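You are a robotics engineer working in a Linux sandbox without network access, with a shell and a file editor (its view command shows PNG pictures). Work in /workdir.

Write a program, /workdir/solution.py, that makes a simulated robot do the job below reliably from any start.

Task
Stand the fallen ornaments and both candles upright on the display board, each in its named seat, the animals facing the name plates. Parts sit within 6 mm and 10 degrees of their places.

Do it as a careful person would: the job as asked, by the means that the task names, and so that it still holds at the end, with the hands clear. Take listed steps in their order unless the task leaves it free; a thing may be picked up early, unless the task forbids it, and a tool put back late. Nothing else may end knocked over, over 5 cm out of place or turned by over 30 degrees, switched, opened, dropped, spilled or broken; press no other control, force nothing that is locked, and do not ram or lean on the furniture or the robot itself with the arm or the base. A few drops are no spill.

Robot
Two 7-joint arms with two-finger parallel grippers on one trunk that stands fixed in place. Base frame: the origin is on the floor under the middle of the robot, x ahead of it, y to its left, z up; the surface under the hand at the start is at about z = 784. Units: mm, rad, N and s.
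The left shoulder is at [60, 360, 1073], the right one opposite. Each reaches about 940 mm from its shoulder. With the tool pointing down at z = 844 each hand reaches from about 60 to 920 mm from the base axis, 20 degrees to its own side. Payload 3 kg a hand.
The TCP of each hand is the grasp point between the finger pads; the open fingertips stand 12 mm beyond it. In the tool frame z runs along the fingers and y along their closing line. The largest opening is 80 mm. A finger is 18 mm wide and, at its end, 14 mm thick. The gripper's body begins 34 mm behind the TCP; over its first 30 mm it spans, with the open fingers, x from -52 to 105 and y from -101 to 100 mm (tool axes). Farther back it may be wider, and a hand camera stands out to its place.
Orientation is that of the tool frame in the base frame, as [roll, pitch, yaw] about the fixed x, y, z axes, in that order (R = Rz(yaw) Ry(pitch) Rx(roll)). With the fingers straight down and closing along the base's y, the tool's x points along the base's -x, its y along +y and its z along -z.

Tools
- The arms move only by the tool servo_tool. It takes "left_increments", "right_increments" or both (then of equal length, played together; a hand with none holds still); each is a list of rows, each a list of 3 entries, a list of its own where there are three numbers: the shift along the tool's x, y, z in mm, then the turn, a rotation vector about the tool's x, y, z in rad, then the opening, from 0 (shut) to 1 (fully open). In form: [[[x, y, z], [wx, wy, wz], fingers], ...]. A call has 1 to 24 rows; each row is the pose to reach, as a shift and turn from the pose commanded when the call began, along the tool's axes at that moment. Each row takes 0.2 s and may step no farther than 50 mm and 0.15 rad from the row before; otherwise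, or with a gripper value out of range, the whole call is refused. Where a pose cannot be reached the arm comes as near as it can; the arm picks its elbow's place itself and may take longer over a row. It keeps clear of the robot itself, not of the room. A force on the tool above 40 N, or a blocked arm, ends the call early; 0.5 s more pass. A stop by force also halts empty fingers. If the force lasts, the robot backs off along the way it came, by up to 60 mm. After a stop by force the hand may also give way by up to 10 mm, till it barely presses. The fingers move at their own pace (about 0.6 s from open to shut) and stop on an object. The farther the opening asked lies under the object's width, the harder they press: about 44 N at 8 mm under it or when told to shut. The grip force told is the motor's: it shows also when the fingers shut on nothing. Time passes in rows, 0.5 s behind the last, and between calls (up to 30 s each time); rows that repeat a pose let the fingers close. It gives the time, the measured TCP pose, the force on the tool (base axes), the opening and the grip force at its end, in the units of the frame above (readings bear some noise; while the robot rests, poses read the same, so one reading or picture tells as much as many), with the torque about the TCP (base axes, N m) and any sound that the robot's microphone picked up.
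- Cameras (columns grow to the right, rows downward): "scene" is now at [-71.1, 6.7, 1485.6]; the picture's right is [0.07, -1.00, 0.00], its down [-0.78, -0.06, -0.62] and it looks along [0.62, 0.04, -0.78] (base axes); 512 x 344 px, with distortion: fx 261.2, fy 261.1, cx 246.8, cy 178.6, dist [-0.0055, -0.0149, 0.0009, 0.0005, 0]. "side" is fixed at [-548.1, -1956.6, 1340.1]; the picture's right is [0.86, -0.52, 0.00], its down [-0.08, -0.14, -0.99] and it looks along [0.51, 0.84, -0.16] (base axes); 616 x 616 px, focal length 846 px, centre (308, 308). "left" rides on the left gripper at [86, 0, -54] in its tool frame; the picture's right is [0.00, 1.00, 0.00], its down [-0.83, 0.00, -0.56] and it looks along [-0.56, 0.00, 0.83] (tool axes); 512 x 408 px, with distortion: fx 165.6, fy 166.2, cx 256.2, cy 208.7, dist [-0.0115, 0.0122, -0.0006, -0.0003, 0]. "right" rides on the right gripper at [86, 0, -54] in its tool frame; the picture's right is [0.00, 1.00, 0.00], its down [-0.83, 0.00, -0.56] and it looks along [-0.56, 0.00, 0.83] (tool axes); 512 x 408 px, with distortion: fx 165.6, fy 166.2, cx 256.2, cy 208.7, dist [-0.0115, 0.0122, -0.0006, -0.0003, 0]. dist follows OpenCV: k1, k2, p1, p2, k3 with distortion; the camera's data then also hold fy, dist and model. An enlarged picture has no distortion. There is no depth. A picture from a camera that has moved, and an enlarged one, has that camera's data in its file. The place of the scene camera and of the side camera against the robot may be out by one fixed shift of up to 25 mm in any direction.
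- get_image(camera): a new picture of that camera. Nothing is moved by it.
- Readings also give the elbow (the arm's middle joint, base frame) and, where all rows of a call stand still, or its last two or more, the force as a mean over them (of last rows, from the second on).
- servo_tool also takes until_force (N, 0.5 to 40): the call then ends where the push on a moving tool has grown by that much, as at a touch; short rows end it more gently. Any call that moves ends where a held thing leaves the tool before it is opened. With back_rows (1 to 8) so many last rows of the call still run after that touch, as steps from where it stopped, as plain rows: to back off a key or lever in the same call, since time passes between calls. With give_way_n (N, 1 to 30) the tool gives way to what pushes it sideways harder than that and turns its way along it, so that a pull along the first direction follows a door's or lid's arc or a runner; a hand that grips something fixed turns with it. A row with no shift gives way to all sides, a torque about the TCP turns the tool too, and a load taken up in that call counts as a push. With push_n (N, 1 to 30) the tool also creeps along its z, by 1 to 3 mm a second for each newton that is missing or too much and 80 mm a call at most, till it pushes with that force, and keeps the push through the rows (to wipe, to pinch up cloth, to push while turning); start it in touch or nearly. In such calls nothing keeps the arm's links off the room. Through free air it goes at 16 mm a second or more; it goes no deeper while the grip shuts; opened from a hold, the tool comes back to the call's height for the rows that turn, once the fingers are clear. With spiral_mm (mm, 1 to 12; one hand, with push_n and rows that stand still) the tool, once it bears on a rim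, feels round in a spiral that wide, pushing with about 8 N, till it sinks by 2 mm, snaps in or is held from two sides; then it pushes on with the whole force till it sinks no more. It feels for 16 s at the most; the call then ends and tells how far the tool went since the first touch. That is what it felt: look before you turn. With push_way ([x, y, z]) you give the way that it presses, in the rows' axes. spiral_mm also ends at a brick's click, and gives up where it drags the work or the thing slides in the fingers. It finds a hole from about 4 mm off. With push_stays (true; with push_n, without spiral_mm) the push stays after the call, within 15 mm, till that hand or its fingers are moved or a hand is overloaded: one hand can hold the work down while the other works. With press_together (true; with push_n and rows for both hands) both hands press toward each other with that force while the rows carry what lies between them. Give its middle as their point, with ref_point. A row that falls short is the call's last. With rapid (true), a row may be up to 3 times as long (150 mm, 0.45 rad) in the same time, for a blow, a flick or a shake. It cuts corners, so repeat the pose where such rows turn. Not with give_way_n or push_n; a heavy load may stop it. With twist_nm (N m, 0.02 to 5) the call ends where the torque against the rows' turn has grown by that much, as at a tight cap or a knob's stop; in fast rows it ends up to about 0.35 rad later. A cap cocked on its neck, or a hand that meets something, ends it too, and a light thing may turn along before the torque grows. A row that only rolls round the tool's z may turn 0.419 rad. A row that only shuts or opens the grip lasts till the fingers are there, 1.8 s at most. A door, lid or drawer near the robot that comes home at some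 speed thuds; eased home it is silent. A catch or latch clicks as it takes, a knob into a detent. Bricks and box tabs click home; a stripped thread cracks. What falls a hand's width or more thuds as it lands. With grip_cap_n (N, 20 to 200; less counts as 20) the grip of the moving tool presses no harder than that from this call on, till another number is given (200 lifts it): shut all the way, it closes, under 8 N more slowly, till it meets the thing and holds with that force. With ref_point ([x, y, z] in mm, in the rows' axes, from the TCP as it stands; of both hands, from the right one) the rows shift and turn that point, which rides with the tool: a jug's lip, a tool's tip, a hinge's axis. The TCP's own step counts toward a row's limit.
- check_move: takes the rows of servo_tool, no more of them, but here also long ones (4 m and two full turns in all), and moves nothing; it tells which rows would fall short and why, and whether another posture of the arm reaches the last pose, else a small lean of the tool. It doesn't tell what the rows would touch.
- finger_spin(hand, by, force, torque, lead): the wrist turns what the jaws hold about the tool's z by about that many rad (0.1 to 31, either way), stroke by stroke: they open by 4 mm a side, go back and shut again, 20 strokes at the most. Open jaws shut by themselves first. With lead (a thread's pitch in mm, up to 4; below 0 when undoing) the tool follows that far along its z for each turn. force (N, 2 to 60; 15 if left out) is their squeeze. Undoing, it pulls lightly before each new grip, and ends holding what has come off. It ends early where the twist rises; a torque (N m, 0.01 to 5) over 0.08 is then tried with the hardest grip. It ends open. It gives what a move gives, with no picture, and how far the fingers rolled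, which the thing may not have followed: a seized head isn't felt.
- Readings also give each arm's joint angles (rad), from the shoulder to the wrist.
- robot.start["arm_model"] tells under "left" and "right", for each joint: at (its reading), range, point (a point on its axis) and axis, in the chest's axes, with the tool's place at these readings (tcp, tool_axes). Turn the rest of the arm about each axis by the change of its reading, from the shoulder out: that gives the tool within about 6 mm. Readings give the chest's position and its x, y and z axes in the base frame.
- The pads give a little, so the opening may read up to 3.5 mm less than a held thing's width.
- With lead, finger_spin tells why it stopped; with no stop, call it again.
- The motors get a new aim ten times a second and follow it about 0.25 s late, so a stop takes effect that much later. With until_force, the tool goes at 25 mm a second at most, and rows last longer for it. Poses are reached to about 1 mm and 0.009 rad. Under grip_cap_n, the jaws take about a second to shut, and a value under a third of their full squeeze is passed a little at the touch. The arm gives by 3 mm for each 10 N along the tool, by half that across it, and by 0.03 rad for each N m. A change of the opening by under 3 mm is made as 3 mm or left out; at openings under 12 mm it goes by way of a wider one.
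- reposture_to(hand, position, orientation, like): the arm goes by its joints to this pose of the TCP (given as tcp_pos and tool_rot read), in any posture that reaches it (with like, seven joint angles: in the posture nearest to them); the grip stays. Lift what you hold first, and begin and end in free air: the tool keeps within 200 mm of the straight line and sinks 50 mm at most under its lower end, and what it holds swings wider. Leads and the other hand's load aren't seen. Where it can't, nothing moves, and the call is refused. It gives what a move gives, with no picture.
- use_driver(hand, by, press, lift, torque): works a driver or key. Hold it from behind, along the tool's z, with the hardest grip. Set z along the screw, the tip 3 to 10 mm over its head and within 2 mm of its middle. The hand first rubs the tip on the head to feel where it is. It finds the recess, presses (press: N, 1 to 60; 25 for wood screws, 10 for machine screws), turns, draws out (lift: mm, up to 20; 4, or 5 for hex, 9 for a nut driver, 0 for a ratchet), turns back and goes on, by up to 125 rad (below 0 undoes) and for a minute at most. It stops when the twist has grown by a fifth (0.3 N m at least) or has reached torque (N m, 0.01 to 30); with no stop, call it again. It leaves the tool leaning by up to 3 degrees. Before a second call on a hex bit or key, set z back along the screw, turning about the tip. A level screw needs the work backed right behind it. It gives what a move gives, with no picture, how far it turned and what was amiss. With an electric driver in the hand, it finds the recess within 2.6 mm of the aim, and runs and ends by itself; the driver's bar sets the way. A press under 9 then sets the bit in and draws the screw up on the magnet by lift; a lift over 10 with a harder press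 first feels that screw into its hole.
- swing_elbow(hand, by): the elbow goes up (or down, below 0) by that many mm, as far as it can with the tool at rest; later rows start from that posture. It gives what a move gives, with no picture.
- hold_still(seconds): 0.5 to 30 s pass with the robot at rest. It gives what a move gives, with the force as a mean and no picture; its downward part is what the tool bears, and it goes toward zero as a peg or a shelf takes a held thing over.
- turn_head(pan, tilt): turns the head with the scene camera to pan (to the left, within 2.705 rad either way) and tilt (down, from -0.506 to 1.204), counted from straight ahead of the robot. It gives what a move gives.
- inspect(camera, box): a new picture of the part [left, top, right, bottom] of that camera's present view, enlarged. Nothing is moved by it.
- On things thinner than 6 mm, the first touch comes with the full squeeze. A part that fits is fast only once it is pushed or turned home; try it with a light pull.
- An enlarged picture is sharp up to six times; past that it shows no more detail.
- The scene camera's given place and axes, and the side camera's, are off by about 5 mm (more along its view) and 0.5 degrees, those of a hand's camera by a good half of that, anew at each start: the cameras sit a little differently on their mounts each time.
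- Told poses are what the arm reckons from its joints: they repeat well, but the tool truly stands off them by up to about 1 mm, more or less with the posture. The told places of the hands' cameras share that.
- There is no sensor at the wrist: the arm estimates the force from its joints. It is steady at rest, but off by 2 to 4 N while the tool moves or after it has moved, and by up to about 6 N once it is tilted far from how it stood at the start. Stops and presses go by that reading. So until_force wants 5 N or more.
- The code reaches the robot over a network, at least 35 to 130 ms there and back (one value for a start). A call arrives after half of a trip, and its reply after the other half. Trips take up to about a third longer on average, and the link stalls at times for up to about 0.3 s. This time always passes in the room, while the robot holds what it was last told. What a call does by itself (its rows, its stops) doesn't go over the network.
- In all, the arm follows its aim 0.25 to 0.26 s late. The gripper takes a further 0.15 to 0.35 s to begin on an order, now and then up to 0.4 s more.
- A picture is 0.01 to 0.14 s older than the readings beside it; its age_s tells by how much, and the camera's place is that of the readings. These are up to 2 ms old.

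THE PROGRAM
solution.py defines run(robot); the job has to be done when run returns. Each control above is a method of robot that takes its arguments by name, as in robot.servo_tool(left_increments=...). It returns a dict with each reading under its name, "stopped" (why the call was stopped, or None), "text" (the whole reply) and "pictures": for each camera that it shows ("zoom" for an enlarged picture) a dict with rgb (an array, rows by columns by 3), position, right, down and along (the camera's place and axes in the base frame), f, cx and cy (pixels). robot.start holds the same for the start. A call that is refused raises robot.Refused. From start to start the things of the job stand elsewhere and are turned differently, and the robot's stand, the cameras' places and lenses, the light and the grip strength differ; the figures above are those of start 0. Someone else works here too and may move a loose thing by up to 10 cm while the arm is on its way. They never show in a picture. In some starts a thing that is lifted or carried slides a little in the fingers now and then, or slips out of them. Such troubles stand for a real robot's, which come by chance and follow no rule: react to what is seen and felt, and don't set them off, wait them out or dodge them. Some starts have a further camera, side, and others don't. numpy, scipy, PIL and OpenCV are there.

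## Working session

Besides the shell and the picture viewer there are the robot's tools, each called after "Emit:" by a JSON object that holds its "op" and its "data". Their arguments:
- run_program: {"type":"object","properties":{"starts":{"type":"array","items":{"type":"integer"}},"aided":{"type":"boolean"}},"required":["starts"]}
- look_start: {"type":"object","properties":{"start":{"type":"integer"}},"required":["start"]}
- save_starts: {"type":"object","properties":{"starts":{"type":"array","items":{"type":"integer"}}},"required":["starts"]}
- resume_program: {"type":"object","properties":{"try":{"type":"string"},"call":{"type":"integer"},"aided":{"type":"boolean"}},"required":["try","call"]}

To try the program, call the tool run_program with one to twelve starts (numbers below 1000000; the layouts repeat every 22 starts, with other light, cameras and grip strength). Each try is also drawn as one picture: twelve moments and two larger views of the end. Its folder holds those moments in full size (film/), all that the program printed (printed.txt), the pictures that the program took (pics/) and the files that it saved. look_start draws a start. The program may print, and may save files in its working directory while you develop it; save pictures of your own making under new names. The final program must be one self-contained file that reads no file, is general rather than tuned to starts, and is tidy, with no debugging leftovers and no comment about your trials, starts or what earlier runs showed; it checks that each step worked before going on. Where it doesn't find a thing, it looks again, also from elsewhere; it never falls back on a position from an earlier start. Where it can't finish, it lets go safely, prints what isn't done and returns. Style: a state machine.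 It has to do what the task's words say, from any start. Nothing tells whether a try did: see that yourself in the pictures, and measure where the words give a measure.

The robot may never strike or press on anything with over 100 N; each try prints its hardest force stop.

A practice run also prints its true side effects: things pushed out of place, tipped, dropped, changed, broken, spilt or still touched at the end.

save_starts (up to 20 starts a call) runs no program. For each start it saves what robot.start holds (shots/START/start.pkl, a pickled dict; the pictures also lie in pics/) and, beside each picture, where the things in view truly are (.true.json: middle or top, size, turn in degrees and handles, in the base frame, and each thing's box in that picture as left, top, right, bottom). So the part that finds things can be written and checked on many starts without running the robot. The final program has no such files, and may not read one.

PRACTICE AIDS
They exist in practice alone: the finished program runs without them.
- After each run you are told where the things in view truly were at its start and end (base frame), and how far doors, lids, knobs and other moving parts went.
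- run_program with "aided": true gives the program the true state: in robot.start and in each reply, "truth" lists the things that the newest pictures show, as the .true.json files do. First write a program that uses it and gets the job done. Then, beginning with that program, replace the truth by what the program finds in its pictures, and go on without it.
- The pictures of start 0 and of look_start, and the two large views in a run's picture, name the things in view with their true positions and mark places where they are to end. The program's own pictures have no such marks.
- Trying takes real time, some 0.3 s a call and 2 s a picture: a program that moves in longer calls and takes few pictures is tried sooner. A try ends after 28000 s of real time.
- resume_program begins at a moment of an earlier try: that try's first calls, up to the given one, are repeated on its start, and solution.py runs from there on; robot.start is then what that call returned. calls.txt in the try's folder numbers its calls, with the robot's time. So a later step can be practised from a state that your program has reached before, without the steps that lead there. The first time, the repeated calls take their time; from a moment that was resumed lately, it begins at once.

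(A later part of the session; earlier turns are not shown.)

Emit:
{"op": "run_program", "data": {"starts": [13,0,8,1], "aided": true}}

```text
start 13: the program ran to its end; ended at 1161 s after 705 calls; force stops 1, the hardest at 40 N; side effects: none; picture: runs/026_start13/film.png
truly, at the start (base frame, mm): room spray bottle middle [676.0, 73.0, 806.0], turned -84.0 degrees; toy panda middle [676.0, -42.0, 807.0], turned -1.0 degrees; toy rhino middle [677.0, -159.0, 809.0], turned -171.0 degrees; gold candle middle [825.0, 90.0, 809.0], turned -53.0 degrees; gold candle middle [797.0, -65.0, 815.0], turned -86.0 degrees; toy lion middle [673.0, 185.0, 803.0], turned 6.0 degrees; toy tiger middle [852.0, -157.0, 801.0], turned 168.0 degrees; artificial flower pot middle [763.0, -375.0, 877.0], turned -104.0 degrees; flat tray middle [675.0, 12.0, 788.0], turned -89.0 degrees; air freshener lid catch middle [889.0, 217.0, 992.0], slid to -0.0 (shut 0.0, open 4.0); display board middle [518.0, -85.0, 792.0], turned -90.0 degrees; spray button middle [906.0, 220.0, 996.0], slid to -0.0 (shut 0.0, open 2.0); air freshener lid middle [879.0, 216.0, 892.0], turned to -0.0 degrees (shut 0.0, open 92.0); air freshener middle [899.0, 219.0, 890.0], turned -80.0 degrees; refill can middle [903.0, 218.0, 867.0], turned -74.0 degrees; socket switch middle [941.0, -97.0, 854.0], turned to -6.0 degrees (shut -6.0, open 6.0)
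truly, at the end (base frame, mm): room spray bottle middle [529.0, 204.0, 849.0], turned 0.0 degrees; toy panda middle [515.0, 122.0, 823.0], turned 180.0 degrees; toy rhino middle [516.0, 39.0, 823.0], turned 180.0 degrees; gold candle middle [529.0, -127.0, 826.0], turned -92.0 degrees; gold candle middle [529.0, -45.0, 826.0], turned -66.0 degrees; toy lion middle [522.0, -208.0, 826.0], turned 180.0 degrees; toy tiger middle [521.0, -286.0, 825.0], turned -180.0 degrees; artificial flower pot middle [677.0, -354.0, 926.0], turned -175.0 degrees; candle snuffer middle [537.0, 558.0, 802.0], turned -88.0 degrees
truly, parts that move: air freshener lid catch slides from 0 (shut) to 4 (open) mm: -0 at the start, -0 to -0 on the way, -0 at the end; spray button slides from 0 (shut) to 2 (open) mm: -0 at the start, -0 to -0 on the way, -0 at the end; air freshener lid turns from 0 (shut) to 92 (open) degrees: -0 at the start, -0 to -0 on the way, -0 at the end; socket switch turns from -6 (shut) to 6 (open) degrees: -6 at the start, -6 to -6 on the way, -6 at the end; air freshener switch slides from 0 (shut) to 14 (open) mm: 0 at the start, 0 to 0 on the way, 0 at the end
lift: stopped in row 8 (right hand): the held thing left the tool; the commanded pose is now the measured one
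pass_on: the panda slipped out of the right hand
the panda stands in its seat
the rhino stands in its seat
the lion stands in its seat
the spray stands in its seat
pass_on: the candle slipped out of the left hand
the candle stands in its seat
the candle stands in its seat
the tiger stands in its seat
pass_on: stopped (left hand): the arm was blocked; the commanded pose is now the measured one
the flowers stands in its seat
choose: stopped (right hand): the force on the tool passed its limit at 40 N (the readings are from after the stop); the commanded pose is now the measured one
pick: the flowers is not where it was
pick: the right hand met something on its way to the flowers
pick: the flowers is not where it was
pick: the flowers is not where it was
Not done: flowers

start 0: the program ran to its end; ended at 993 s after 598 calls; force stops 0; side effects: none; picture: runs/026_start0/film.png
truly, at the start (base frame, mm): room spray bottle middle [678.0, 117.0, 806.0], turned -84.0 degrees; toy panda middle [678.0, 1.0, 807.0], turned -1.0 degrees; toy rhino middle [680.0, -116.0, 809.0], turned -170.0 degrees; gold candle middle [834.0, 128.0, 809.0], turned -79.0 degrees; gold candle middle [795.0, -38.0, 815.0], turned -87.0 degrees; toy lion middle [674.0, 228.0, 803.0], turned 7.0 degrees; toy tiger middle [858.0, -136.0, 801.0], turned 158.0 degrees; artificial flower pot middle [763.0, -325.0, 877.0], turned -104.0 degrees; lighter trigger middle [472.0, 793.0, 794.0], slid to -0.0 (shut 0.0, open 7.0); gas lighter middle [475.0, 762.0, 794.0], turned -90.0 degrees; candle snuffer middle [537.0, 608.0, 802.0], turned -88.0 degrees; display board middle [518.0, -35.0, 792.0], turned -90.0 degrees; sponge middle [615.0, 760.0, 800.0]
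truly, at the end (base frame, mm): room spray bottle middle [529.0, 254.0, 849.0], turned -180.0 degrees; toy panda middle [516.0, 172.0, 823.0], turned 180.0 degrees; toy rhino middle [517.0, 88.0, 823.0], turned 180.0 degrees; gold candle middle [528.0, 5.0, 826.0], turned 6.0 degrees; gold candle middle [528.0, -77.0, 826.0], turned -97.0 degrees; toy lion middle [522.0, -158.0, 826.0], turned -180.0 degrees; toy tiger middle [521.0, -236.0, 825.0], turned 180.0 degrees; artificial flower pot middle [489.0, -283.0, 958.0], turned 180.0 degrees; candle snuffer middle [537.0, 608.0, 802.0], turned -88.0 degrees
truly, parts that move: lighter trigger slides from 0 (shut) to 7 (open) mm: -0 at the start, -0 to -0 on the way, -0 at the end; air freshener lid turns from 0 (shut) to 92 (open) degrees: -0 at the start, -0 to -0 on the way, -0 at the end; socket switch turns from -6 (shut) to 6 (open) degrees: -6 at the start, -6 to -6 on the way, -6 at the end; small spray bottle trigger turns from 0 (shut) to 20 (open) degrees: -0 at the start, -0 to -0 on the way, -0 at the end; top desk drawer slides from 0 (shut) to 360 (open) mm: 0 at the start, 0 to 0 on the way, 0 at the end
the panda stands in its seat
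the rhino stands in its seat
the lion stands in its seat
the spray stands in its seat
the candle stands in its seat
the tiger stands in its seat
the candle stands in its seat
the flowers stands in its seat
All things stand in their seats.

start 8: the program ran to its end; ended at 2027 s after 1372 calls; force stops 1, the hardest at 40 N; side effects: none; picture: runs/026_start8/film.png
truly, at the start (base frame, mm): room spray bottle middle [673.0, 205.0, 806.0], turned -86.0 degrees; toy panda middle [670.0, 90.0, 807.0], turned -3.0 degrees; toy rhino middle [668.0, -28.0, 809.0], turned -172.0 degrees; gold candle middle [800.0, 203.0, 809.0], turned -98.0 degrees; gold candle middle [798.0, 73.0, 815.0], turned -65.0 degrees; toy lion middle [672.0, 317.0, 803.0], turned 5.0 degrees; toy tiger middle [870.0, -36.0, 801.0], turned 157.0 degrees; artificial flower pot middle [763.0, -225.0, 877.0], turned -104.0 degrees; lighter trigger middle [472.0, 893.0, 794.0], slid to -0.0 (shut 0.0, open 7.0); candle snuffer middle [537.0, 708.0, 802.0], turned -88.0 degrees; gas lighter middle [475.0, 862.0, 794.0], turned -90.0 degrees; display board middle [518.0, 65.0, 792.0], turned -90.0 degrees
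truly, at the end (base frame, mm): room spray bottle middle [528.0, 356.0, 849.0], turned -3.0 degrees; toy panda middle [511.0, 274.0, 823.0], turned 178.0 degrees; toy rhino middle [511.0, 191.0, 823.0], turned 178.0 degrees; gold candle middle [365.0, -174.0, 815.0], turned 40.0 degrees; gold candle middle [521.0, 109.0, 826.0], turned -56.0 degrees; toy lion middle [499.0, -26.0, 816.0], turned -176.0 degrees; toy tiger middle [495.0, -102.0, 818.0], turned 160.0 degrees; artificial flower pot middle [317.0, 138.0, 947.0], turned 101.0 degrees; display board middle [509.0, 67.0, 792.0], turned -91.0 degrees
truly, parts that move: lighter trigger slides from 0 (shut) to 7 (open) mm: -0 at the start, -0 to -0 on the way, -0 at the end; small spray bottle trigger turns from 0 (shut) to 20 (open) degrees: -0 at the start, -0 to -0 on the way, -0 at the end; air freshener lid turns from 0 (shut) to 92 (open) degrees: -0 at the start, -0 to -0 on the way, -0 at the end; socket switch turns from -6 (shut) to 6 (open) degrees: -6 at the start, -6 to -6 on the way, -6 at the end
the panda stands in its seat
the lion stands in its seat
the spray stands in its seat
the candle stands in its seat
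the candle stands in its seat
the rhino stands in its seat
the tiger stands in its seat
abandon: there was no way on for the flowers
place: the flowers does not go into its seat
place: stopped (right hand): the force on the tool passed its limit at 40 N (the readings are from after the stop); the commanded pose is now the measured one
abandon: there was no way on for the flowers
place: the candle does not go into its seat
place: the candle does not go into its seat
place: the candle does not go into its seat
place: the candle does not go into its seat
place: the candle does not go into its seat
place: the candle does not go into its seat
survey: the right hand fell short
survey: the left hand fell short
survey: the left hand fell short
abandon: there was no way on for the lion
place: no clear way for the left hand
place: no clear way for the left hand
place: no clear way for the left hand
place: no clear way for the left hand
place: no clear way for the left hand
place: no clear way for the left hand
place: no clear way for the left hand
abandon: there was no way on for the lion
pick: stopped in row 1 (left hand): the arm was blocked (forearm on something outside); the commanded pose is now the measured one
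recover: the left hand fell short
recover: the left hand fell short
recover: the left hand fell short
recover: the left hand fell short
recover: the left hand fell short
recover: the left hand fell short
recover: the left hand fell short
finish: the left hand fell short
finish: the left hand fell short
Not done: lion, candle, tiger, flowers

start 1: the program ran to its end; ended at 1267 s after 764 calls; force stops 1, the hardest at 42 N; side effects: none; picture: runs/026_start1/film.png
truly, at the start (base frame, mm): room spray bottle middle [673.0, 214.0, 806.0], turned -86.0 degrees; toy panda middle [670.0, 99.0, 807.0], turned -3.0 degrees; toy rhino middle [668.0, -19.0, 809.0], turned -172.0 degrees; gold candle middle [840.0, 207.0, 809.0], turned -89.0 degrees; gold candle middle [813.0, 97.0, 815.0], turned -61.0 degrees; toy lion middle [673.0, 326.0, 803.0], turned 5.0 degrees; toy tiger middle [852.0, -15.0, 801.0], turned 171.0 degrees; artificial flower pot middle [763.0, -225.0, 877.0], turned -104.0 degrees; display board middle [518.0, 65.0, 792.0], turned -90.0 degrees; lighter trigger middle [472.0, 893.0, 794.0], slid to -0.0 (shut 0.0, open 7.0); gas lighter middle [475.0, 862.0, 794.0], turned -90.0 degrees; candle snuffer middle [537.0, 708.0, 802.0], turned -88.0 degrees; top desk drawer middle [389.0, 816.0, 647.0], slid to 0.0 (shut 0.0, open 360.0); flat tray middle [671.0, 153.0, 788.0], turned -91.0 degrees
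truly, at the end (base frame, mm): room spray bottle middle [529.0, 354.0, 849.0], turned -1.0 degrees; toy panda middle [515.0, 272.0, 823.0], turned -180.0 degrees; toy rhino middle [516.0, 189.0, 823.0], turned -180.0 degrees; gold candle middle [529.0, 23.0, 826.0], turned -54.0 degrees; gold candle middle [529.0, 106.0, 826.0], turned -51.0 degrees; toy lion middle [521.0, -59.0, 826.0], turned 179.0 degrees; toy tiger middle [521.0, -134.0, 825.0], turned 180.0 degrees; artificial flower pot middle [317.0, 63.0, 947.0], turned -153.0 degrees
truly, parts that move: lighter trigger slides from 0 (shut) to 7 (open) mm: -0 at the start, -0 to -0 on the way, -0 at the end; top desk drawer slides from 0 (shut) to 360 (open) mm: 0 at the start, 0 to 0 on the way, 0 at the end; air freshener lid catch slides from 0 (shut) to 4 (open) mm: -0 at the start, -0 to -0 on the way, -0 at the end; air freshener lid turns from 0 (shut) to 92 (open) degrees: -0 at the start, -0 to -0 on the way, -0 at the end; socket switch turns from -6 (shut) to 6 (open) degrees: -6 at the start, -6 to -6 on the way, -6 at the end; small spray bottle trigger turns from 0 (shut) to 20 (open) degrees: -0 at the start, -0 to -0 on the way, -0 at the end; air freshener switch slides from 0 (shut) to 14 (open) mm: 0 at the start, 0 to 0 on the way, 0 at the end
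the panda stands in its seat
the lion stands in its seat
the spray stands in its seat
the candle stands in its seat
the candle stands in its seat
pick: the right hand met something on its way to the rhino
pick: the right hand met something on its way to the rhino
pick: the right hand met something on its way to the rhino
pick: the right hand met something on its way to the rhino
pick: the right hand met something on its way to the rhino
the rhino stands in its seat
the tiger stands in its seat
solution.py:2122: UserWarning: Gimbal lock detected. Setting third angle to zero since it is not possible to uniquely determine all angles.
  state = state()
solution.py:2002: UserWarning: Gimbal lock detected. Setting third angle to zero since it is not possible to uniquely determine all angles.
  giver.travel(gives.joints[-1], gives.goal)
solution.py:1382: UserWarning: Gimbal lock detected. Setting third angle to zero since it is not possible to uniquely determine all angles.
  self.hand.travel(self.joints[0], self.entry)
place: the flowers met something on its way down
abandon: there was no way on for the flowers
place: the flowers met something on its way down
place: the flowers met something on its way down
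place: the flowers met something on its way down
place: the flowers met something on its way down
place: the flowers met something on its way down
place: stopped in row 1 (right hand): the force on the tool passed its limit at 42 N (the readings are from after the stop); the commanded pose is now the measured one
abandon: there was no way on for the flowers
Not done: flowers
```

```bash
cd /workdir; for s in 0 13; do echo "== $s"; W=175 tools/brief.sh 026_start$s | awk '/plan flowers .* (pass|lay|seat|stand) /{f=1} f' | grep -v "^ panda SEAT" | head -48; done
```

```text
== 0
 plan flowers right lay cost 15.3 [ 661. -335. 837. 180. 36. 166.] at [-19. 0. 64.] lean 120 w 72
 locate flowers [158, 157, 156] [0.87 0.78 0.66] moved [1.01 0.98] err[-102.7 66.9 -61.3] tilt 84/84 yaw -10/-104.0
 grip 71.0 72.4 43.7 [-2.8, 2.4, 0.6]
 plan flowers right place cost 1.1 [313. 226. 837. 179. 36. -75.] None
place flowers call 496 view 159 t 839 real 903
 load flowers [159, 160] [0.82 0.56] moved [ 1.5 -1.6 -0.7 0.9 -0.6 -0.3] err[ -6.5 -123.4 -62. ] tilt 83/84 yaw 101/16.0 w 71.0 0.2s
 load flowers [161, 162] [0.81 0.53] moved [ 0. -0.4 -0.4 -0.1 0.1 0.2] err[ -6.5 -124.9 -59.8] tilt 84/84 yaw 114/16.0 w 71.0 0.2s
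 lower 1.4 [-0.8 -0.1 -1.2 -0.2 -0.2 0.2] [1.5, 2.3, -1.6]
 load flowers [163, 164] [0.83 0.61] moved [-0.1 0.3 0.7 -0. 0.1 -0.7] err[ -6.7 -124.2 -61.1] tilt 83/83 yaw 110/16.0 w 71.0 0.2s
 locate flowers [165, 166] [0.91 0.6 ] moved [1.41 0.76] err[ -3.9 -123.7 -62.2] tilt 84/84 yaw 106/16.0
 locate flowers [169, 168] [0.9 0.35] moved [0.87 0.28] err[ -4.3 -123.4 -61.4] tilt 84/84 yaw 104/16.0
 plan flowers left pass cost 11.2 [ 313. 227. 837. -180. 36. -74.] at [-19. 0. 64.] lean 120 w 72
 locate flowers [170, 169, 168] [0.85 0.65 0.48] moved [1.78 2.65] err[ -6. -123.7 -61.7] tilt 82/84 yaw 103/16.0
 grip 70.2 72.4 43.5 [-2.2, -0.8, 1.7]
 plan flowers left pass_on cost 7.9 [369. 11. 964. 72. 24. 21.] at [19. -0. 64.] lean 80 w 72
pass_on flowers call 537 view 171 t 900 real 967
 load flowers [171, 172] [0.88 0.46] moved [-0.2 -0.8 -1.2 0. 1. -0.1] err[107.8 82.6 -26.5] tilt 60/60 yaw -33/-119.0 w 70.2 0.2s
 grip 69.8 71.7 44.0 [0.5, 0.8, 1.2]
 plan flowers right place cost 2.5 [ 529. -351. 858. 180. -80. 90.] None
place flowers call 551 view 173 t 930 real 1001
 load flowers [173, 174] [0.56 0.66] moved [ 2.5 0.7 -0.9 0.7 -2.9 0.4] err[ 41.3 -45.2 -123.8] tilt 3/1 yaw -89/-179.0 w 69.8 1.0s
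 load flowers [175, 176] [0.4 0.62] moved [-0.1 0.2 -0.1 0.3 -0.5 0.7] err[ 42.1 -40.2 -126.4] tilt 1/4 yaw -90/180.0 w 69.8 1.1s
 lower 3.3 [ 3.2 0.5 -0.6 0.2 -0.2 0.2] [1.5, 1.9, 0.6]
 load flowers [177, 178] [0.51 0.61] moved [-0.3 0.3 -0.7 -1.3 2.7 1.7] err[ 43.6 -38.6 -124.7] tilt 3/4 yaw -91/180.0 w 69.8 1.2s
 sits False [-1.8 -0.6 4. -1.8 2.5 -1.4] err[ 43.6 -38.6 -124.7] tilt 3/4 yaw -91/180.0
 load flowers [179, 180] [0.6 0.64] moved [-0.2 -0.1 0.3 -0. -0.2 0.1] err[ 47.9 -43. -122.2] tilt 0/3 yaw -90/-179.0 w 69.8 1.1s
 lower 3.1 [ 3. 0.9 -0.2 -0.1 -0.4 0.4] [1.0, 2.4, 0.8]
 load flowers [181, 182] [0.56 0.57] moved [ 0.4 0. -0.4 -0.1 -0.7 0.9] err[ 47.5 -45. -121.5] tilt 2/3 yaw -90/-179.0 w 69.8 0.8s
 sits True [ 1.2 -0.4 3.2 -1.2 -1.1 -0.4] err[ 47.5 -45. -121.5] tilt 2/3 yaw -90/-179.0
 locate flowers [183, 184] [0.78 0.65] moved [1.71 1.94] err[ 40.2 -50.4 -122.1] tilt 0/0 yaw -89/180.0
 sits True [ 1.9 0.5 1.8 0.1 -0.8 2.2] err[ 40.3 -50.9 -121.9] tilt 1/0 yaw -88/180.0
 locate flowers [190, 189] [0.97 0.7 ] moved [37.96 9.51] err[ 42.5 -51.8 -123. ] tilt 0/0 yaw 86/180.0
 sits True [-4.3 -1.6 0.6 0. 1.5 -2.3] err[ 41.6 -52.8 -123.1] tilt 2/0 yaw 88/180.0
finish call 598 view 193 t 992 real 1074
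end 598 193 991.7 1074.0699892044067 152.652445044
== 13
 plan flowers right lay cost 15.5 [ 663. -374. 837. 180. 36. 166.] at [-19. 0. 64.] lean 120 w 72
 locate flowers [178, 177, 176] [0.9 0.73 0.64] moved [1.51 3.46] err[-102.6 67.7 -61.6] tilt 81/84 yaw -12/-104.0
 grip 71.1 72.4 24.3 [-2.0, 2.5, 0.5]
 plan flowers right place cost 1.1 [303. 141. 840. 179. 39. 45.] None
place flowers call 557 view 179 t 935 real 986
 load flowers [179, 180] [0.69 0.46] moved [ 1.1 0.5 2.1 -0.9 1.6 -0.5] err[109.7 52.5 -67.2] tilt 82/81 yaw -126/136.0 w 71.1 0.9s
 load flowers [181, 182] [0.69 0.48] moved [ 0.3 0.1 -0.3 -0.5 -0.2 -0.1] err[109. 50.6 -70.9] tilt 80/79 yaw -131/135.0 w 71.1 1.0s
 lower -3.7 [ 2.9 -0.2 2.4 -0.1 -0.1 0.1] [-1.1, -0.8, -2.2]
 load flowers [183, 184] [0.61 0.58] moved [-1.3 -0.4 -0.2 1.5 3. -0.2] err[112.4 52.6 -62. ] tilt 83/84 yaw -141/135.0 w 70.9 0.6s
 locate flowers [185, 186] [0.65 0.6 ] moved [0.53 1.36] err[112.9 52.8 -62.1] tilt 84/84 yaw -132/135.0
 locate flowers [189, 188] [0.92 0.56] moved [1.2 1.33] err[112.4 53.1 -61.1] tilt 84/84 yaw -137/135.0
 plan flowers left pass cost 11.0 [ 303. 142. 837. -180. 36. 45.] at [-19. 0. 64.] lean 120 w 72
 locate flowers [190, 189, 188] [0.91 0.6 0.57] moved [2.07 1.57] err[112.8 55.2 -61.3] tilt 82/84 yaw -138/135.0
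 grip 70.5 72.4 24.0 [-0.9, 0.7, 2.6]
 plan flowers left pass_on cost 8.0 [369. 11. 964. 72. 24. 21.] at [19. -0. 64.] lean 80 w 72
pass_on flowers call 602 view 191 t 1002 real 1060
 load flowers [191, 192] [0.59 0.27] moved [ 1.3 2.6 1.7 -1.2 8.5 -5.5] err[109.3 87.4 -28.6] tilt 55/60 yaw -28/-120.0 w 70.1 0.1s
 grip 69.2 71.7 24.0 [-2.7, -7.3, 1.2]
 stop 622 reposture_to left stopped (left hand): the arm was blocked; the commanded pose is now th [444.9 172.6 923.1] [ 0. -0.2 0.5]
 TROUBLE stopped (left hand): the arm was blocked; the commanded pose is now the measured one
recover flowers call 622 view 193 t 1039 real 1101
 plan flowers right place cost 2.5 [ 530. -401. 858. 180. -80. 90.] None
place flowers call 626 view 193 t 1048 real 1112
 load flowers [193, 194] [0.43 0.79] moved [ 3.5 -3.4 -2.5 -4.4 -7.7 -2.4] err[ 31.2 -62.8 -127.2] tilt 8/6 yaw -94/176.0 w 68.6 1.3s
 load flowers [195, 196] [0.64 0.87] moved [ 5.7 2.3 -3.1 0.6 1.3 5.7] err[ 27.1 -45.4 -129.2] tilt 6/6 yaw -90/-179.0 w 68.6 0.3s
 lower -1.0 [-0.9 -0.1 0.8 -0.1 0.3 0.2] [-4.1, -0.3, 0.3]
 load flowers [197, 198] [0.48 0.78] moved [ 3.4 1.7 0.5 3.2 -4.5 2.1] err[ 41.6 -48.9 -121.5] tilt 5/0 yaw -87/-180.0 w 68.6 1.3s
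 sits True [ 2.7 -1.4 1.7 -2.4 -4.3 3. ] err[ 41.6 -48.9 -121.5] tilt 5/0 yaw -87/-180.0
 locate flowers [199, 200] [0.83 0.52] moved [7.05 9.58] err[ 45.9 -43.5 -120.1] tilt 0/0 yaw -95/-180.0
 sits True [ 1.5 1. 1. -0.1 -1.1 -2.1] err[ 42.7 -50. -122. ] tilt 1/0 yaw -92/-180.0
 stop 657 reposture_to right stopped (right hand): the force on the tool passed its limit at 40 N ( [ 674.9 -382.6 995.6] [0.2 1.3 0.6]
 TROUBLE stopped (right hand): the force on the tool passed its limit at 40 N (the readings are from after the stop); the commanded pose is now the measured one
recover flowers call 657 view 206 t 1093 real 1161
 locate flowers [210, 209] [0.47 0.38] moved [2.25 2.62] err[ -81.6 -43.1 -107.5] tilt 85/69 yaw 18/-168.0
 plan flowers right lay cost 15.8 [ 599. -398. 839. 176. 25. 166.] at [-19. 0. 54.] lean 110 w 69
 TROUBLE the flowers is not where it was
recover flowers call 668 view 214 t 1106 real 1178
 locate flowers [218, 217] [0.48 0.34] moved [2.75 3.11] err[ -81.9 -44.1 -107.3] tilt 81/69 yaw 22/-168.0
 plan flowers right lay cost 16.1 [ 597. -399. 839. 173. 28. 165.] at [-19. 0. 54.] lean 110 w 69
 locate flowers [219, 218, 217] [0.42 0.54 0.42] moved [7.42 7.27] err[ -74.8 -45.3 -105.7] tilt 75/69 yaw 5/-168.0
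 TROUBLE the right hand met something on its way to the flowers
recover flowers call 678 view 220 t 1123 real 1198
 locate flowers [223, 222] [0.58 0.37] moved [12.72 12.92] err[ -76.6 -31.5 -108. ] tilt 79/69 yaw 44/-175.0
 plan flowers right lay cost 16.0 [ 619. -395. 841. 159. 40. 158.] at [-19. 0. 64.] lean 120 w 72
 TROUBLE the flowers is not where it was
recover flowers call 687 view 226 t 1135 real 1212
 locate flowers [230, 229] [0.58 0.65] moved [0.7 2.47] err[ -79.2 -40.3 -107.7] tilt 74/69 yaw 21/-175.0
 plan flowers right lay cost 17.0 [ 605. -399. 840. 169. 36. 166.] at [-19. 0. 54.] lean 110 w 69
```

```bash
cd /workdir; for s in 1 8; do echo "== $s"; W=160 tools/brief.sh 026_start$s | awk '/plan flowers .* (pass|lay|seat|stand) /{f=1} f' | grep -v "^ panda SEAT" | head -44; done
```

```text
== 1
 plan flowers left pass cost 12.2 [ 647. -189. 836. 179. 16. 165.] at [-19. 0. 44.] lean 100 w 66
 locate flowers [196, 195, 194] [0.88 0.59 0.46] moved [1.87 0.65] err[-104.1 68.4 -61. ] tilt 84/84 yaw -8/-104.0
 grip 65.9 66.3 35.4 [1.4, 0.0, 2.4]
 plan flowers left pass_on cost 4.7 [385. 20. 959. 90. 90. 0.] at [19. -0. 64.] lean 80 w 72
pass_on flowers call 594 view 197 t 989 real 1046
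 load flowers [197, 198] [0.73 0.5 ] moved [ 1.5 0.8 -0.8 0.1 -1.4 0.1] err[ 40.6 -26.8 -130.1] tilt 9/9 yaw -90/180.0 w 65.9 0.2s
 grip 69.5 71.7 36.2 [-1.8, 0.6, 3.8]
 plan flowers right place cost 2.6 [ 529. -252. 857. 180. -80. 90.] None
place flowers call 606 view 199 t 1016 real 1076
 load flowers [199, 200] [0.49 0.78] moved [ 2. 0.2 -0.7 -0.3 -1.1 0.4] err[ 40.9 -46.9 -122. ] tilt 1/0 yaw -91/180.0 w 69.5 1.4s
 load flowers [201, 202] [0.44 0.72] moved [ 1.1 0.4 1.6 0.4 -5.3 1.4] err[ 40.5 -44.3 -125.1] tilt 5/1 yaw -90/-180.0 w 69.5 1.4s
 lower 4.4 [ 4.4 0.5 0.2 -0. 0.1 0.4] [-1.0, 2.4, 4.2]
 load flowers [203, 204] [0.4 0.65] moved [ 20.3 2.3 5.6 6.7 -11.3 -1.4] err[ 42.9 -30.8 -110.1] tilt 11/7 yaw -84/180.0 w 69.5 1.4s
 sits False [ 5.1 0.5 21.4 -0.8 -11.4 6.4] err[ 42.9 -30.8 -110.1] tilt 11/7 yaw -84/180.0
 TROUBLE the flowers met something on its way down
recover flowers call 626 view 205 t 1040 real 1107
abandon flowers call 629 view 205 t 1047 real 1115
 TROUBLE there was no way on for the flowers
recover flowers call 633 view 205 t 1057 real 1124
 locate flowers [208, 207] [0.82 0.21] moved [23.08 8.19] err[ 37.4 -39.1 -131.7] tilt 0/7 yaw -95/175.0
 sits False [-7.3 -0. -0.2 0.9 2.6 -8.8] err[ 35.9 -34.1 -131.9] tilt 3/7 yaw -99/175.0
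 plan flowers right seat cost 4.7 [ 528. -251. 858. 178. -80. 87.] at [19. -0. 64.] lean 80 w 72
 locate flowers [209, 208, 207] [0.72 0.79 0.25] moved [1.97 0.55] err[ 37.3 -40.3 -130.1] tilt 1/7 yaw -95/175.0
 grip 69.8 71.7 34.9 [2.1, 0.6, 4.1]
 plan flowers right place cost 2.4 [ 529. -251. 857. 180. -80. 90.] None
place flowers call 647 view 210 t 1083 real 1144
 load flowers [210, 211] [0.5 0.63] moved [ 4.9 2.1 0.9 15.2 -6.4 5.9] err[ 33.5 -40.9 -124.9] tilt 11/6 yaw -75/180.0 w 69.8 1.3s
 plan flowers right place cost 2.2 [327. 128. 841. 111. -81. 174.] None
place flowers call 655 view 212 t 1095 real 1159
 load flowers [212, 213] [0.36 0.61] moved [-0.1 -0.2 1.9 -9.6 -0.7 -7.4] err[ 64.6 -16.4 -118.8] tilt 8/11 yaw -69/-165.0 w 69.8 1.2s
 load flowers [214, 215] [0.61 0.73] moved [-1.6 -1.3 0.7 -5.6 1.3 -0. ] err[ 51. -11.7 -126.2] tilt 1/7 yaw -65/-155.0 w 69.8 1.4s
 plan flowers right place cost 2.7 [ 528. -254. 854. -180. -85. 90.] None
place flowers call 668 view 216 t 1118 real 1188
 load flowers [216, 217] [0.35 0.76] moved [-0.2 0.5 -0.3 -0.3 1.2 0.1] err[ 42. -35.1 -125.4] tilt 1/5 yaw -90/180.0 w 69.8 1.3s
 load flowers [218, 219] [0.43 0.7 ] moved [-0.7 0. -0.7 -0.4 0.7 0.8] err[ 41. -38.7 -124.9] tilt 1/4 yaw -91/-180.0 w 69.8 1.4s
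 lower 3.7 [ 3.7 0.4 -0.1 0.3 -0.1 -0.3] [-1.3, 2.9, 0.8]
 load flowers [220, 221] [0.54 0.46] moved [38.4 -1. 53.8 -1.7 15.4 -2.9] err[ 42.4 22.6 -85.7] tilt 16/3 yaw -90/-179.0 w 69.8 1.2s
 sits False [-74. 0.4 42.6 2.7 15.4 -0.1] err[ 42.4 22.6 -85.7] tilt 16/3 yaw -90/-179.0
 TROUBLE the flowers met something on its way down
recover flowers call 687 view 222 t 1142 real 1222
 plan flowers right place cost 1.9 [ 530. -318. 840. -174. -67. 86.] None
place flowers call 689 view 222 t 1146 real 1229
 load flowers [222, 223] [0.55 0.66] moved [-3.9 -2.4 1.9 -1.9 2.6 1.6] err[ 39.3 17.2 -108.1] tilt 3/2 yaw -93/-179.0 w 69.5 1.3s
 TROUBLE the flowers met something on its way down
== 8
 plan flowers left pass cost 9.9 [ 666. -214. 837. 178. 36. 165.] at [-19. 0. 64.] lean 120 w 72
 locate flowers [152, 151, 150] [0.88 0.51 0.45] moved [2.59 1.47] err[-104.6 68.1 -60.6] tilt 84/84 yaw -14/-104.0
 grip 70.3 72.4 41.7 [1.6, -1.2, 2.3]
 plan flowers left pass_on cost 4.8 [385. 18. 972. 0. 80. -90.] at [19. -0. 64.] lean 80 w 72
pass_on flowers call 473 view 153 t 815 real 854
 load flowers [153, 154] [0.59 0.44] moved [ 1.1 2.2 2.1 1. -8.4 -2.7] err[ 40.9 -28.9 -129.4] tilt 12/7 yaw -92/-180.0 w 70.3 0.2s
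 grip 69.2 71.7 41.6 [-1.7, 0.0, 0.1]
 plan flowers right place cost 2.5 [ 529. -251. 857. -180. -80. 90.] None
place flowers call 485 view 155 t 846 real 888
 load flowers [155, 156] [0.77 0.75] moved [ 3.2 0.8 -1.7 2.3 -5.8 -1.8] err[ 45. -57.3 -118. ] tilt 6/5 yaw -88/-178.0 w 69.2 0.3s
 load flowers [157, 158] [0.65 0.75] moved [ 0.7 -0.3 -0. -0.7 -0.2 -0.1] err[ 41.6 -46. -123.4] tilt 0/1 yaw -91/180.0 w 69.2 1.3s
 lower 6.8 [ 6.9 0.4 0.1 0.1 -0. -0.3] [1.1, 0.6, -0.3]
 load flowers [159, 160] [0.49 0.77] moved [ 1. -0.1 -0. -0.5 -1.8 1.1] err[ 41.2 -47.6 -122.1] tilt 2/0 yaw -90/-180.0 w 69.2 1.2s
 load flowers [161, 162] [0.67 0.7 ] moved [-0.4 0.1 0. 0. -0.7 0.6] err[ 42.2 -43.6 -123.5] tilt 1/2 yaw -90/-180.0 w 69.2 1.3s
 lower 7.4 [ 7.4 0.3 0.2 0.1 -0. -0. ] [2.0, -1.9, 1.0]
 load flowers [163, 164] [0.54 0.65] moved [-0.1 -0.3 0.1 1.5 -5.8 1.6] err[ 42.7 -46. -124.7] tilt 6/2 yaw -88/-179.0 w 69.2 1.2s
 load flowers [165, 166] [0.57 0.8 ] moved [ 0.6 0.6 0. -1.3 5.4 -2.5] err[ 46.8 -33. -125.1] tilt 6/8 yaw -91/179.0 w 69.2 1.1s
 lower 7.8 [ 7.8 -0.3 0.8 0.2 -0.1 0. ] [1.4, 0.7, 0.6]
 load flowers [167, 168] [0.48 0.74] moved [ 0.2 -0.5 -0.4 -0.1 -1.4 -0.5] err[ 41.7 -46.6 -121.9] tilt 2/1 yaw -90/-180.0 w 69.2 1.0s
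 load flowers [169, 170] [0.64 0.71] moved [-1.2 -0.3 -0.6 -0.7 0.8 0.4] err[ 40.1 -42.7 -124.7] tilt 1/2 yaw -91/180.0 w 69.2 1.3s
 lower 6.7 [ 6.7 -0.3 0.1 -0. 0. 0. ] [1.9, 0.3, 1.9]
 load flowers [171, 172] [0.53 0.78] moved [ 1.3 0.3 0. 0.4 -1.1 -0. ] err[ 41.3 -46.8 -121.7] tilt 1/0 yaw -90/-179.0 w 69.2 1.5s
 load flowers [173, 174] [0.67 0.71] moved [-1. -0.2 0.3 -0.4 -0.4 0.4] err[ 40.4 -45.3 -123.6] tilt 1/1 yaw -91/-180.0 w 69.2 1.0s
 lower 6.7 [ 6.7 0.4 0.9 0.1 -0.2 -0.4] [0.8, -1.8, 0.7]
 load flowers [175, 176] [0.53 0.76] moved [ 1.4 0.6 0.3 -0.1 -3.1 1.3] err[ 42.4 -47.6 -121.2] tilt 3/1 yaw -90/-179.0 w 69.2 1.3s
 load flowers [177, 178] [0.62 0.68] moved [-0.8 -0. -0.6 -0.6 -2. 1.6] err[ 43.6 -40.9 -125. ] tilt 3/4 yaw -91/-180.0 w 69.2 1.1s
abandon flowers call 553 view 179 t 916 real 989
 TROUBLE there was no way on for the flowers
recover flowers call 557 view 179 t 926 real 1000
 locate flowers [182, 181] [0.64 0.2 ] moved [7.07 5.05] err[ 67.4 -41.6 -117. ] tilt 1/9 yaw -88/-173.0
 sits False [-0.7 9.3 3. 9.1 -3.7 2.3] err[ 68.6 -42.7 -116. ] tilt 10/9 yaw -88/-173.0
 plan flowers right stand cost 4.7 [ 531. -248. 859. 173. -80. 99.] at [19. -0. 64.] lean 80 w 72
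 locate flowers [183, 182, 181] [0.6 0.63 0.15] moved [2.15 1.07] err[ 67.4 -40.5 -118.8] tilt 2/9 yaw -87/-173.0
 grip 70.6 71.7 41.5 [-0.4, -0.3, -0.4]
 plan flowers right place cost 2.4 [ 529. -251. 857. -180. -80. 90.] None
place flowers call 571 view 184 t 952 real 1023
 load flowers [184, 185] [0.65 0.78] moved [ 5.4 0.1 -1.5 2.3 -2.3 -7. ] err[ 58.7 -48.5 -115.5] tilt 7/8 yaw -87/-176.0 w 70.6 0.7s
 load flowers [186, 187] [0.72 0.82] moved [ 0.3 1. 0.6 1.3 -0.4 -0.5] err[ 43.3 -46. -123.2] tilt 0/1 yaw -88/-179.0 w 70.6 0.2s
 lower 6.1 [ 6. -0.9 -0.6 0.1 0.1 -0.1] [1.4, 1.3, -4.3]
 load flowers [188, 189] [0.38 0.71] moved [ 2.4 -0.1 0.4 -0.4 -3. 3.9] err[ 38.7 -47.5 -123.9] tilt 5/1 yaw -90/179.0 w 69.7 1.2s
 load flowers [190, 191] [0.58 0.81] moved [-1.2 -0.2 -0.2 -0.8 2.4 -3.1] err[ 47.6 -40.7 -122.1] tilt 4/5 yaw -90/180.0 w 69.7 1.2s
 lower 7.1 [ 7.1 -0.5 -0.3 -0. 0. -0.1] [1.5, 0.1, -0.6]
 load flowers [192, 193] [0.42 0.73] moved [ 1. 0.4 -0. 0.4 -2.6 3.1] err[ 40.5 -46.7 -123.2] tilt 4/1 yaw -90/180.0 w 69.7 1.2s
 load flowers [194, 195] [0.59 0.79] moved [-0.2 -0.5 -0.2 -0.4 1.9 -2.3] err[ 46.8 -40.9 -122.7] tilt 3/5 yaw -90/179.0 w 69.7 1.1s
```

View /workdir/runs/026_start0/film.png

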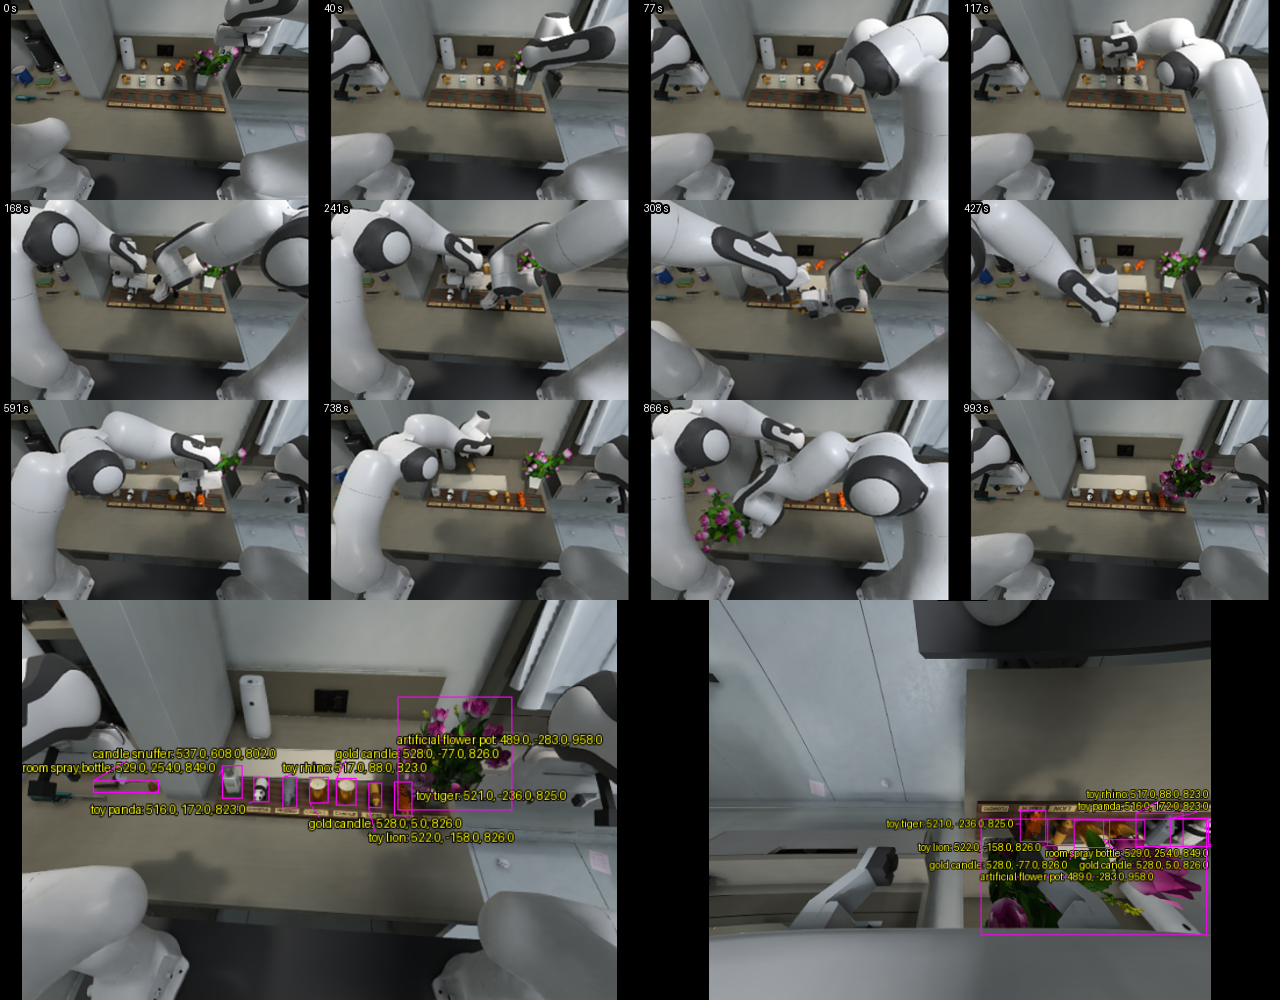

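```bash
cd /workdir; cat dev/view.py; tools/run.sh dev/view.py 026_start8 159 160 163 164 167 168 && echo ok
```

```text
d=load_rec(sys.argv[1]); ims=[]
for a in sys.argv[2:]:
    i=int(a.split(':')[0]); v=d['view'](i); r=v.rec
    if 'fitted' in r: name,f=r['fitted']
    else:
        name=a.split(':')[1] if ':' in a else r['tag'].split()[-1]
        P=[p for n,p in d['views'][min(i+1,len(d['views'])-1)]['things'] if n==name and p is not None]
        f=min(P,key=lambda p:np.linalg.norm(v.pixels(p[None,:3,3])-v.size/2)) if P else None
    im=v.rgb[:,:,::-1].copy(); im=cv2.convertScaleAbs(im,alpha=120/max(im.mean(),50)); k=400/im.shape[1]; im=cv2.resize(im,(400,int(im.shape[0]*k)),interpolation=cv2.INTER_AREA)
    if f is not None:
        p=SHAPES[name].outline(f,v.eye)[0]; s=v.sees(p,[move_balls(f,SHAPES[name].foliage)])
        for u,q in zip(v.pixels(p)*k,s): cv2.circle(im,tuple(np.clip(u*8,-9999,9999).astype(int)),5,(255,0,255) if q else (0,255,0),-1,cv2.LINE_AA,3)
    cv2.putText(im,f"{i} {r['cam']} {r['tag']}",(3,14),0,.45,(0,255,255),1); ims.append(np.pad(im,((0,320-im.shape[0]),(0,0),(0,0))))
while len(ims)%4: ims.append(ims[0]*0)
cv2.imwrite('/workdir/viz/m.png',np.vstack([np.hstack(ims[i:i+4]) for i in range(0,len(ims),4)]))
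ok
```

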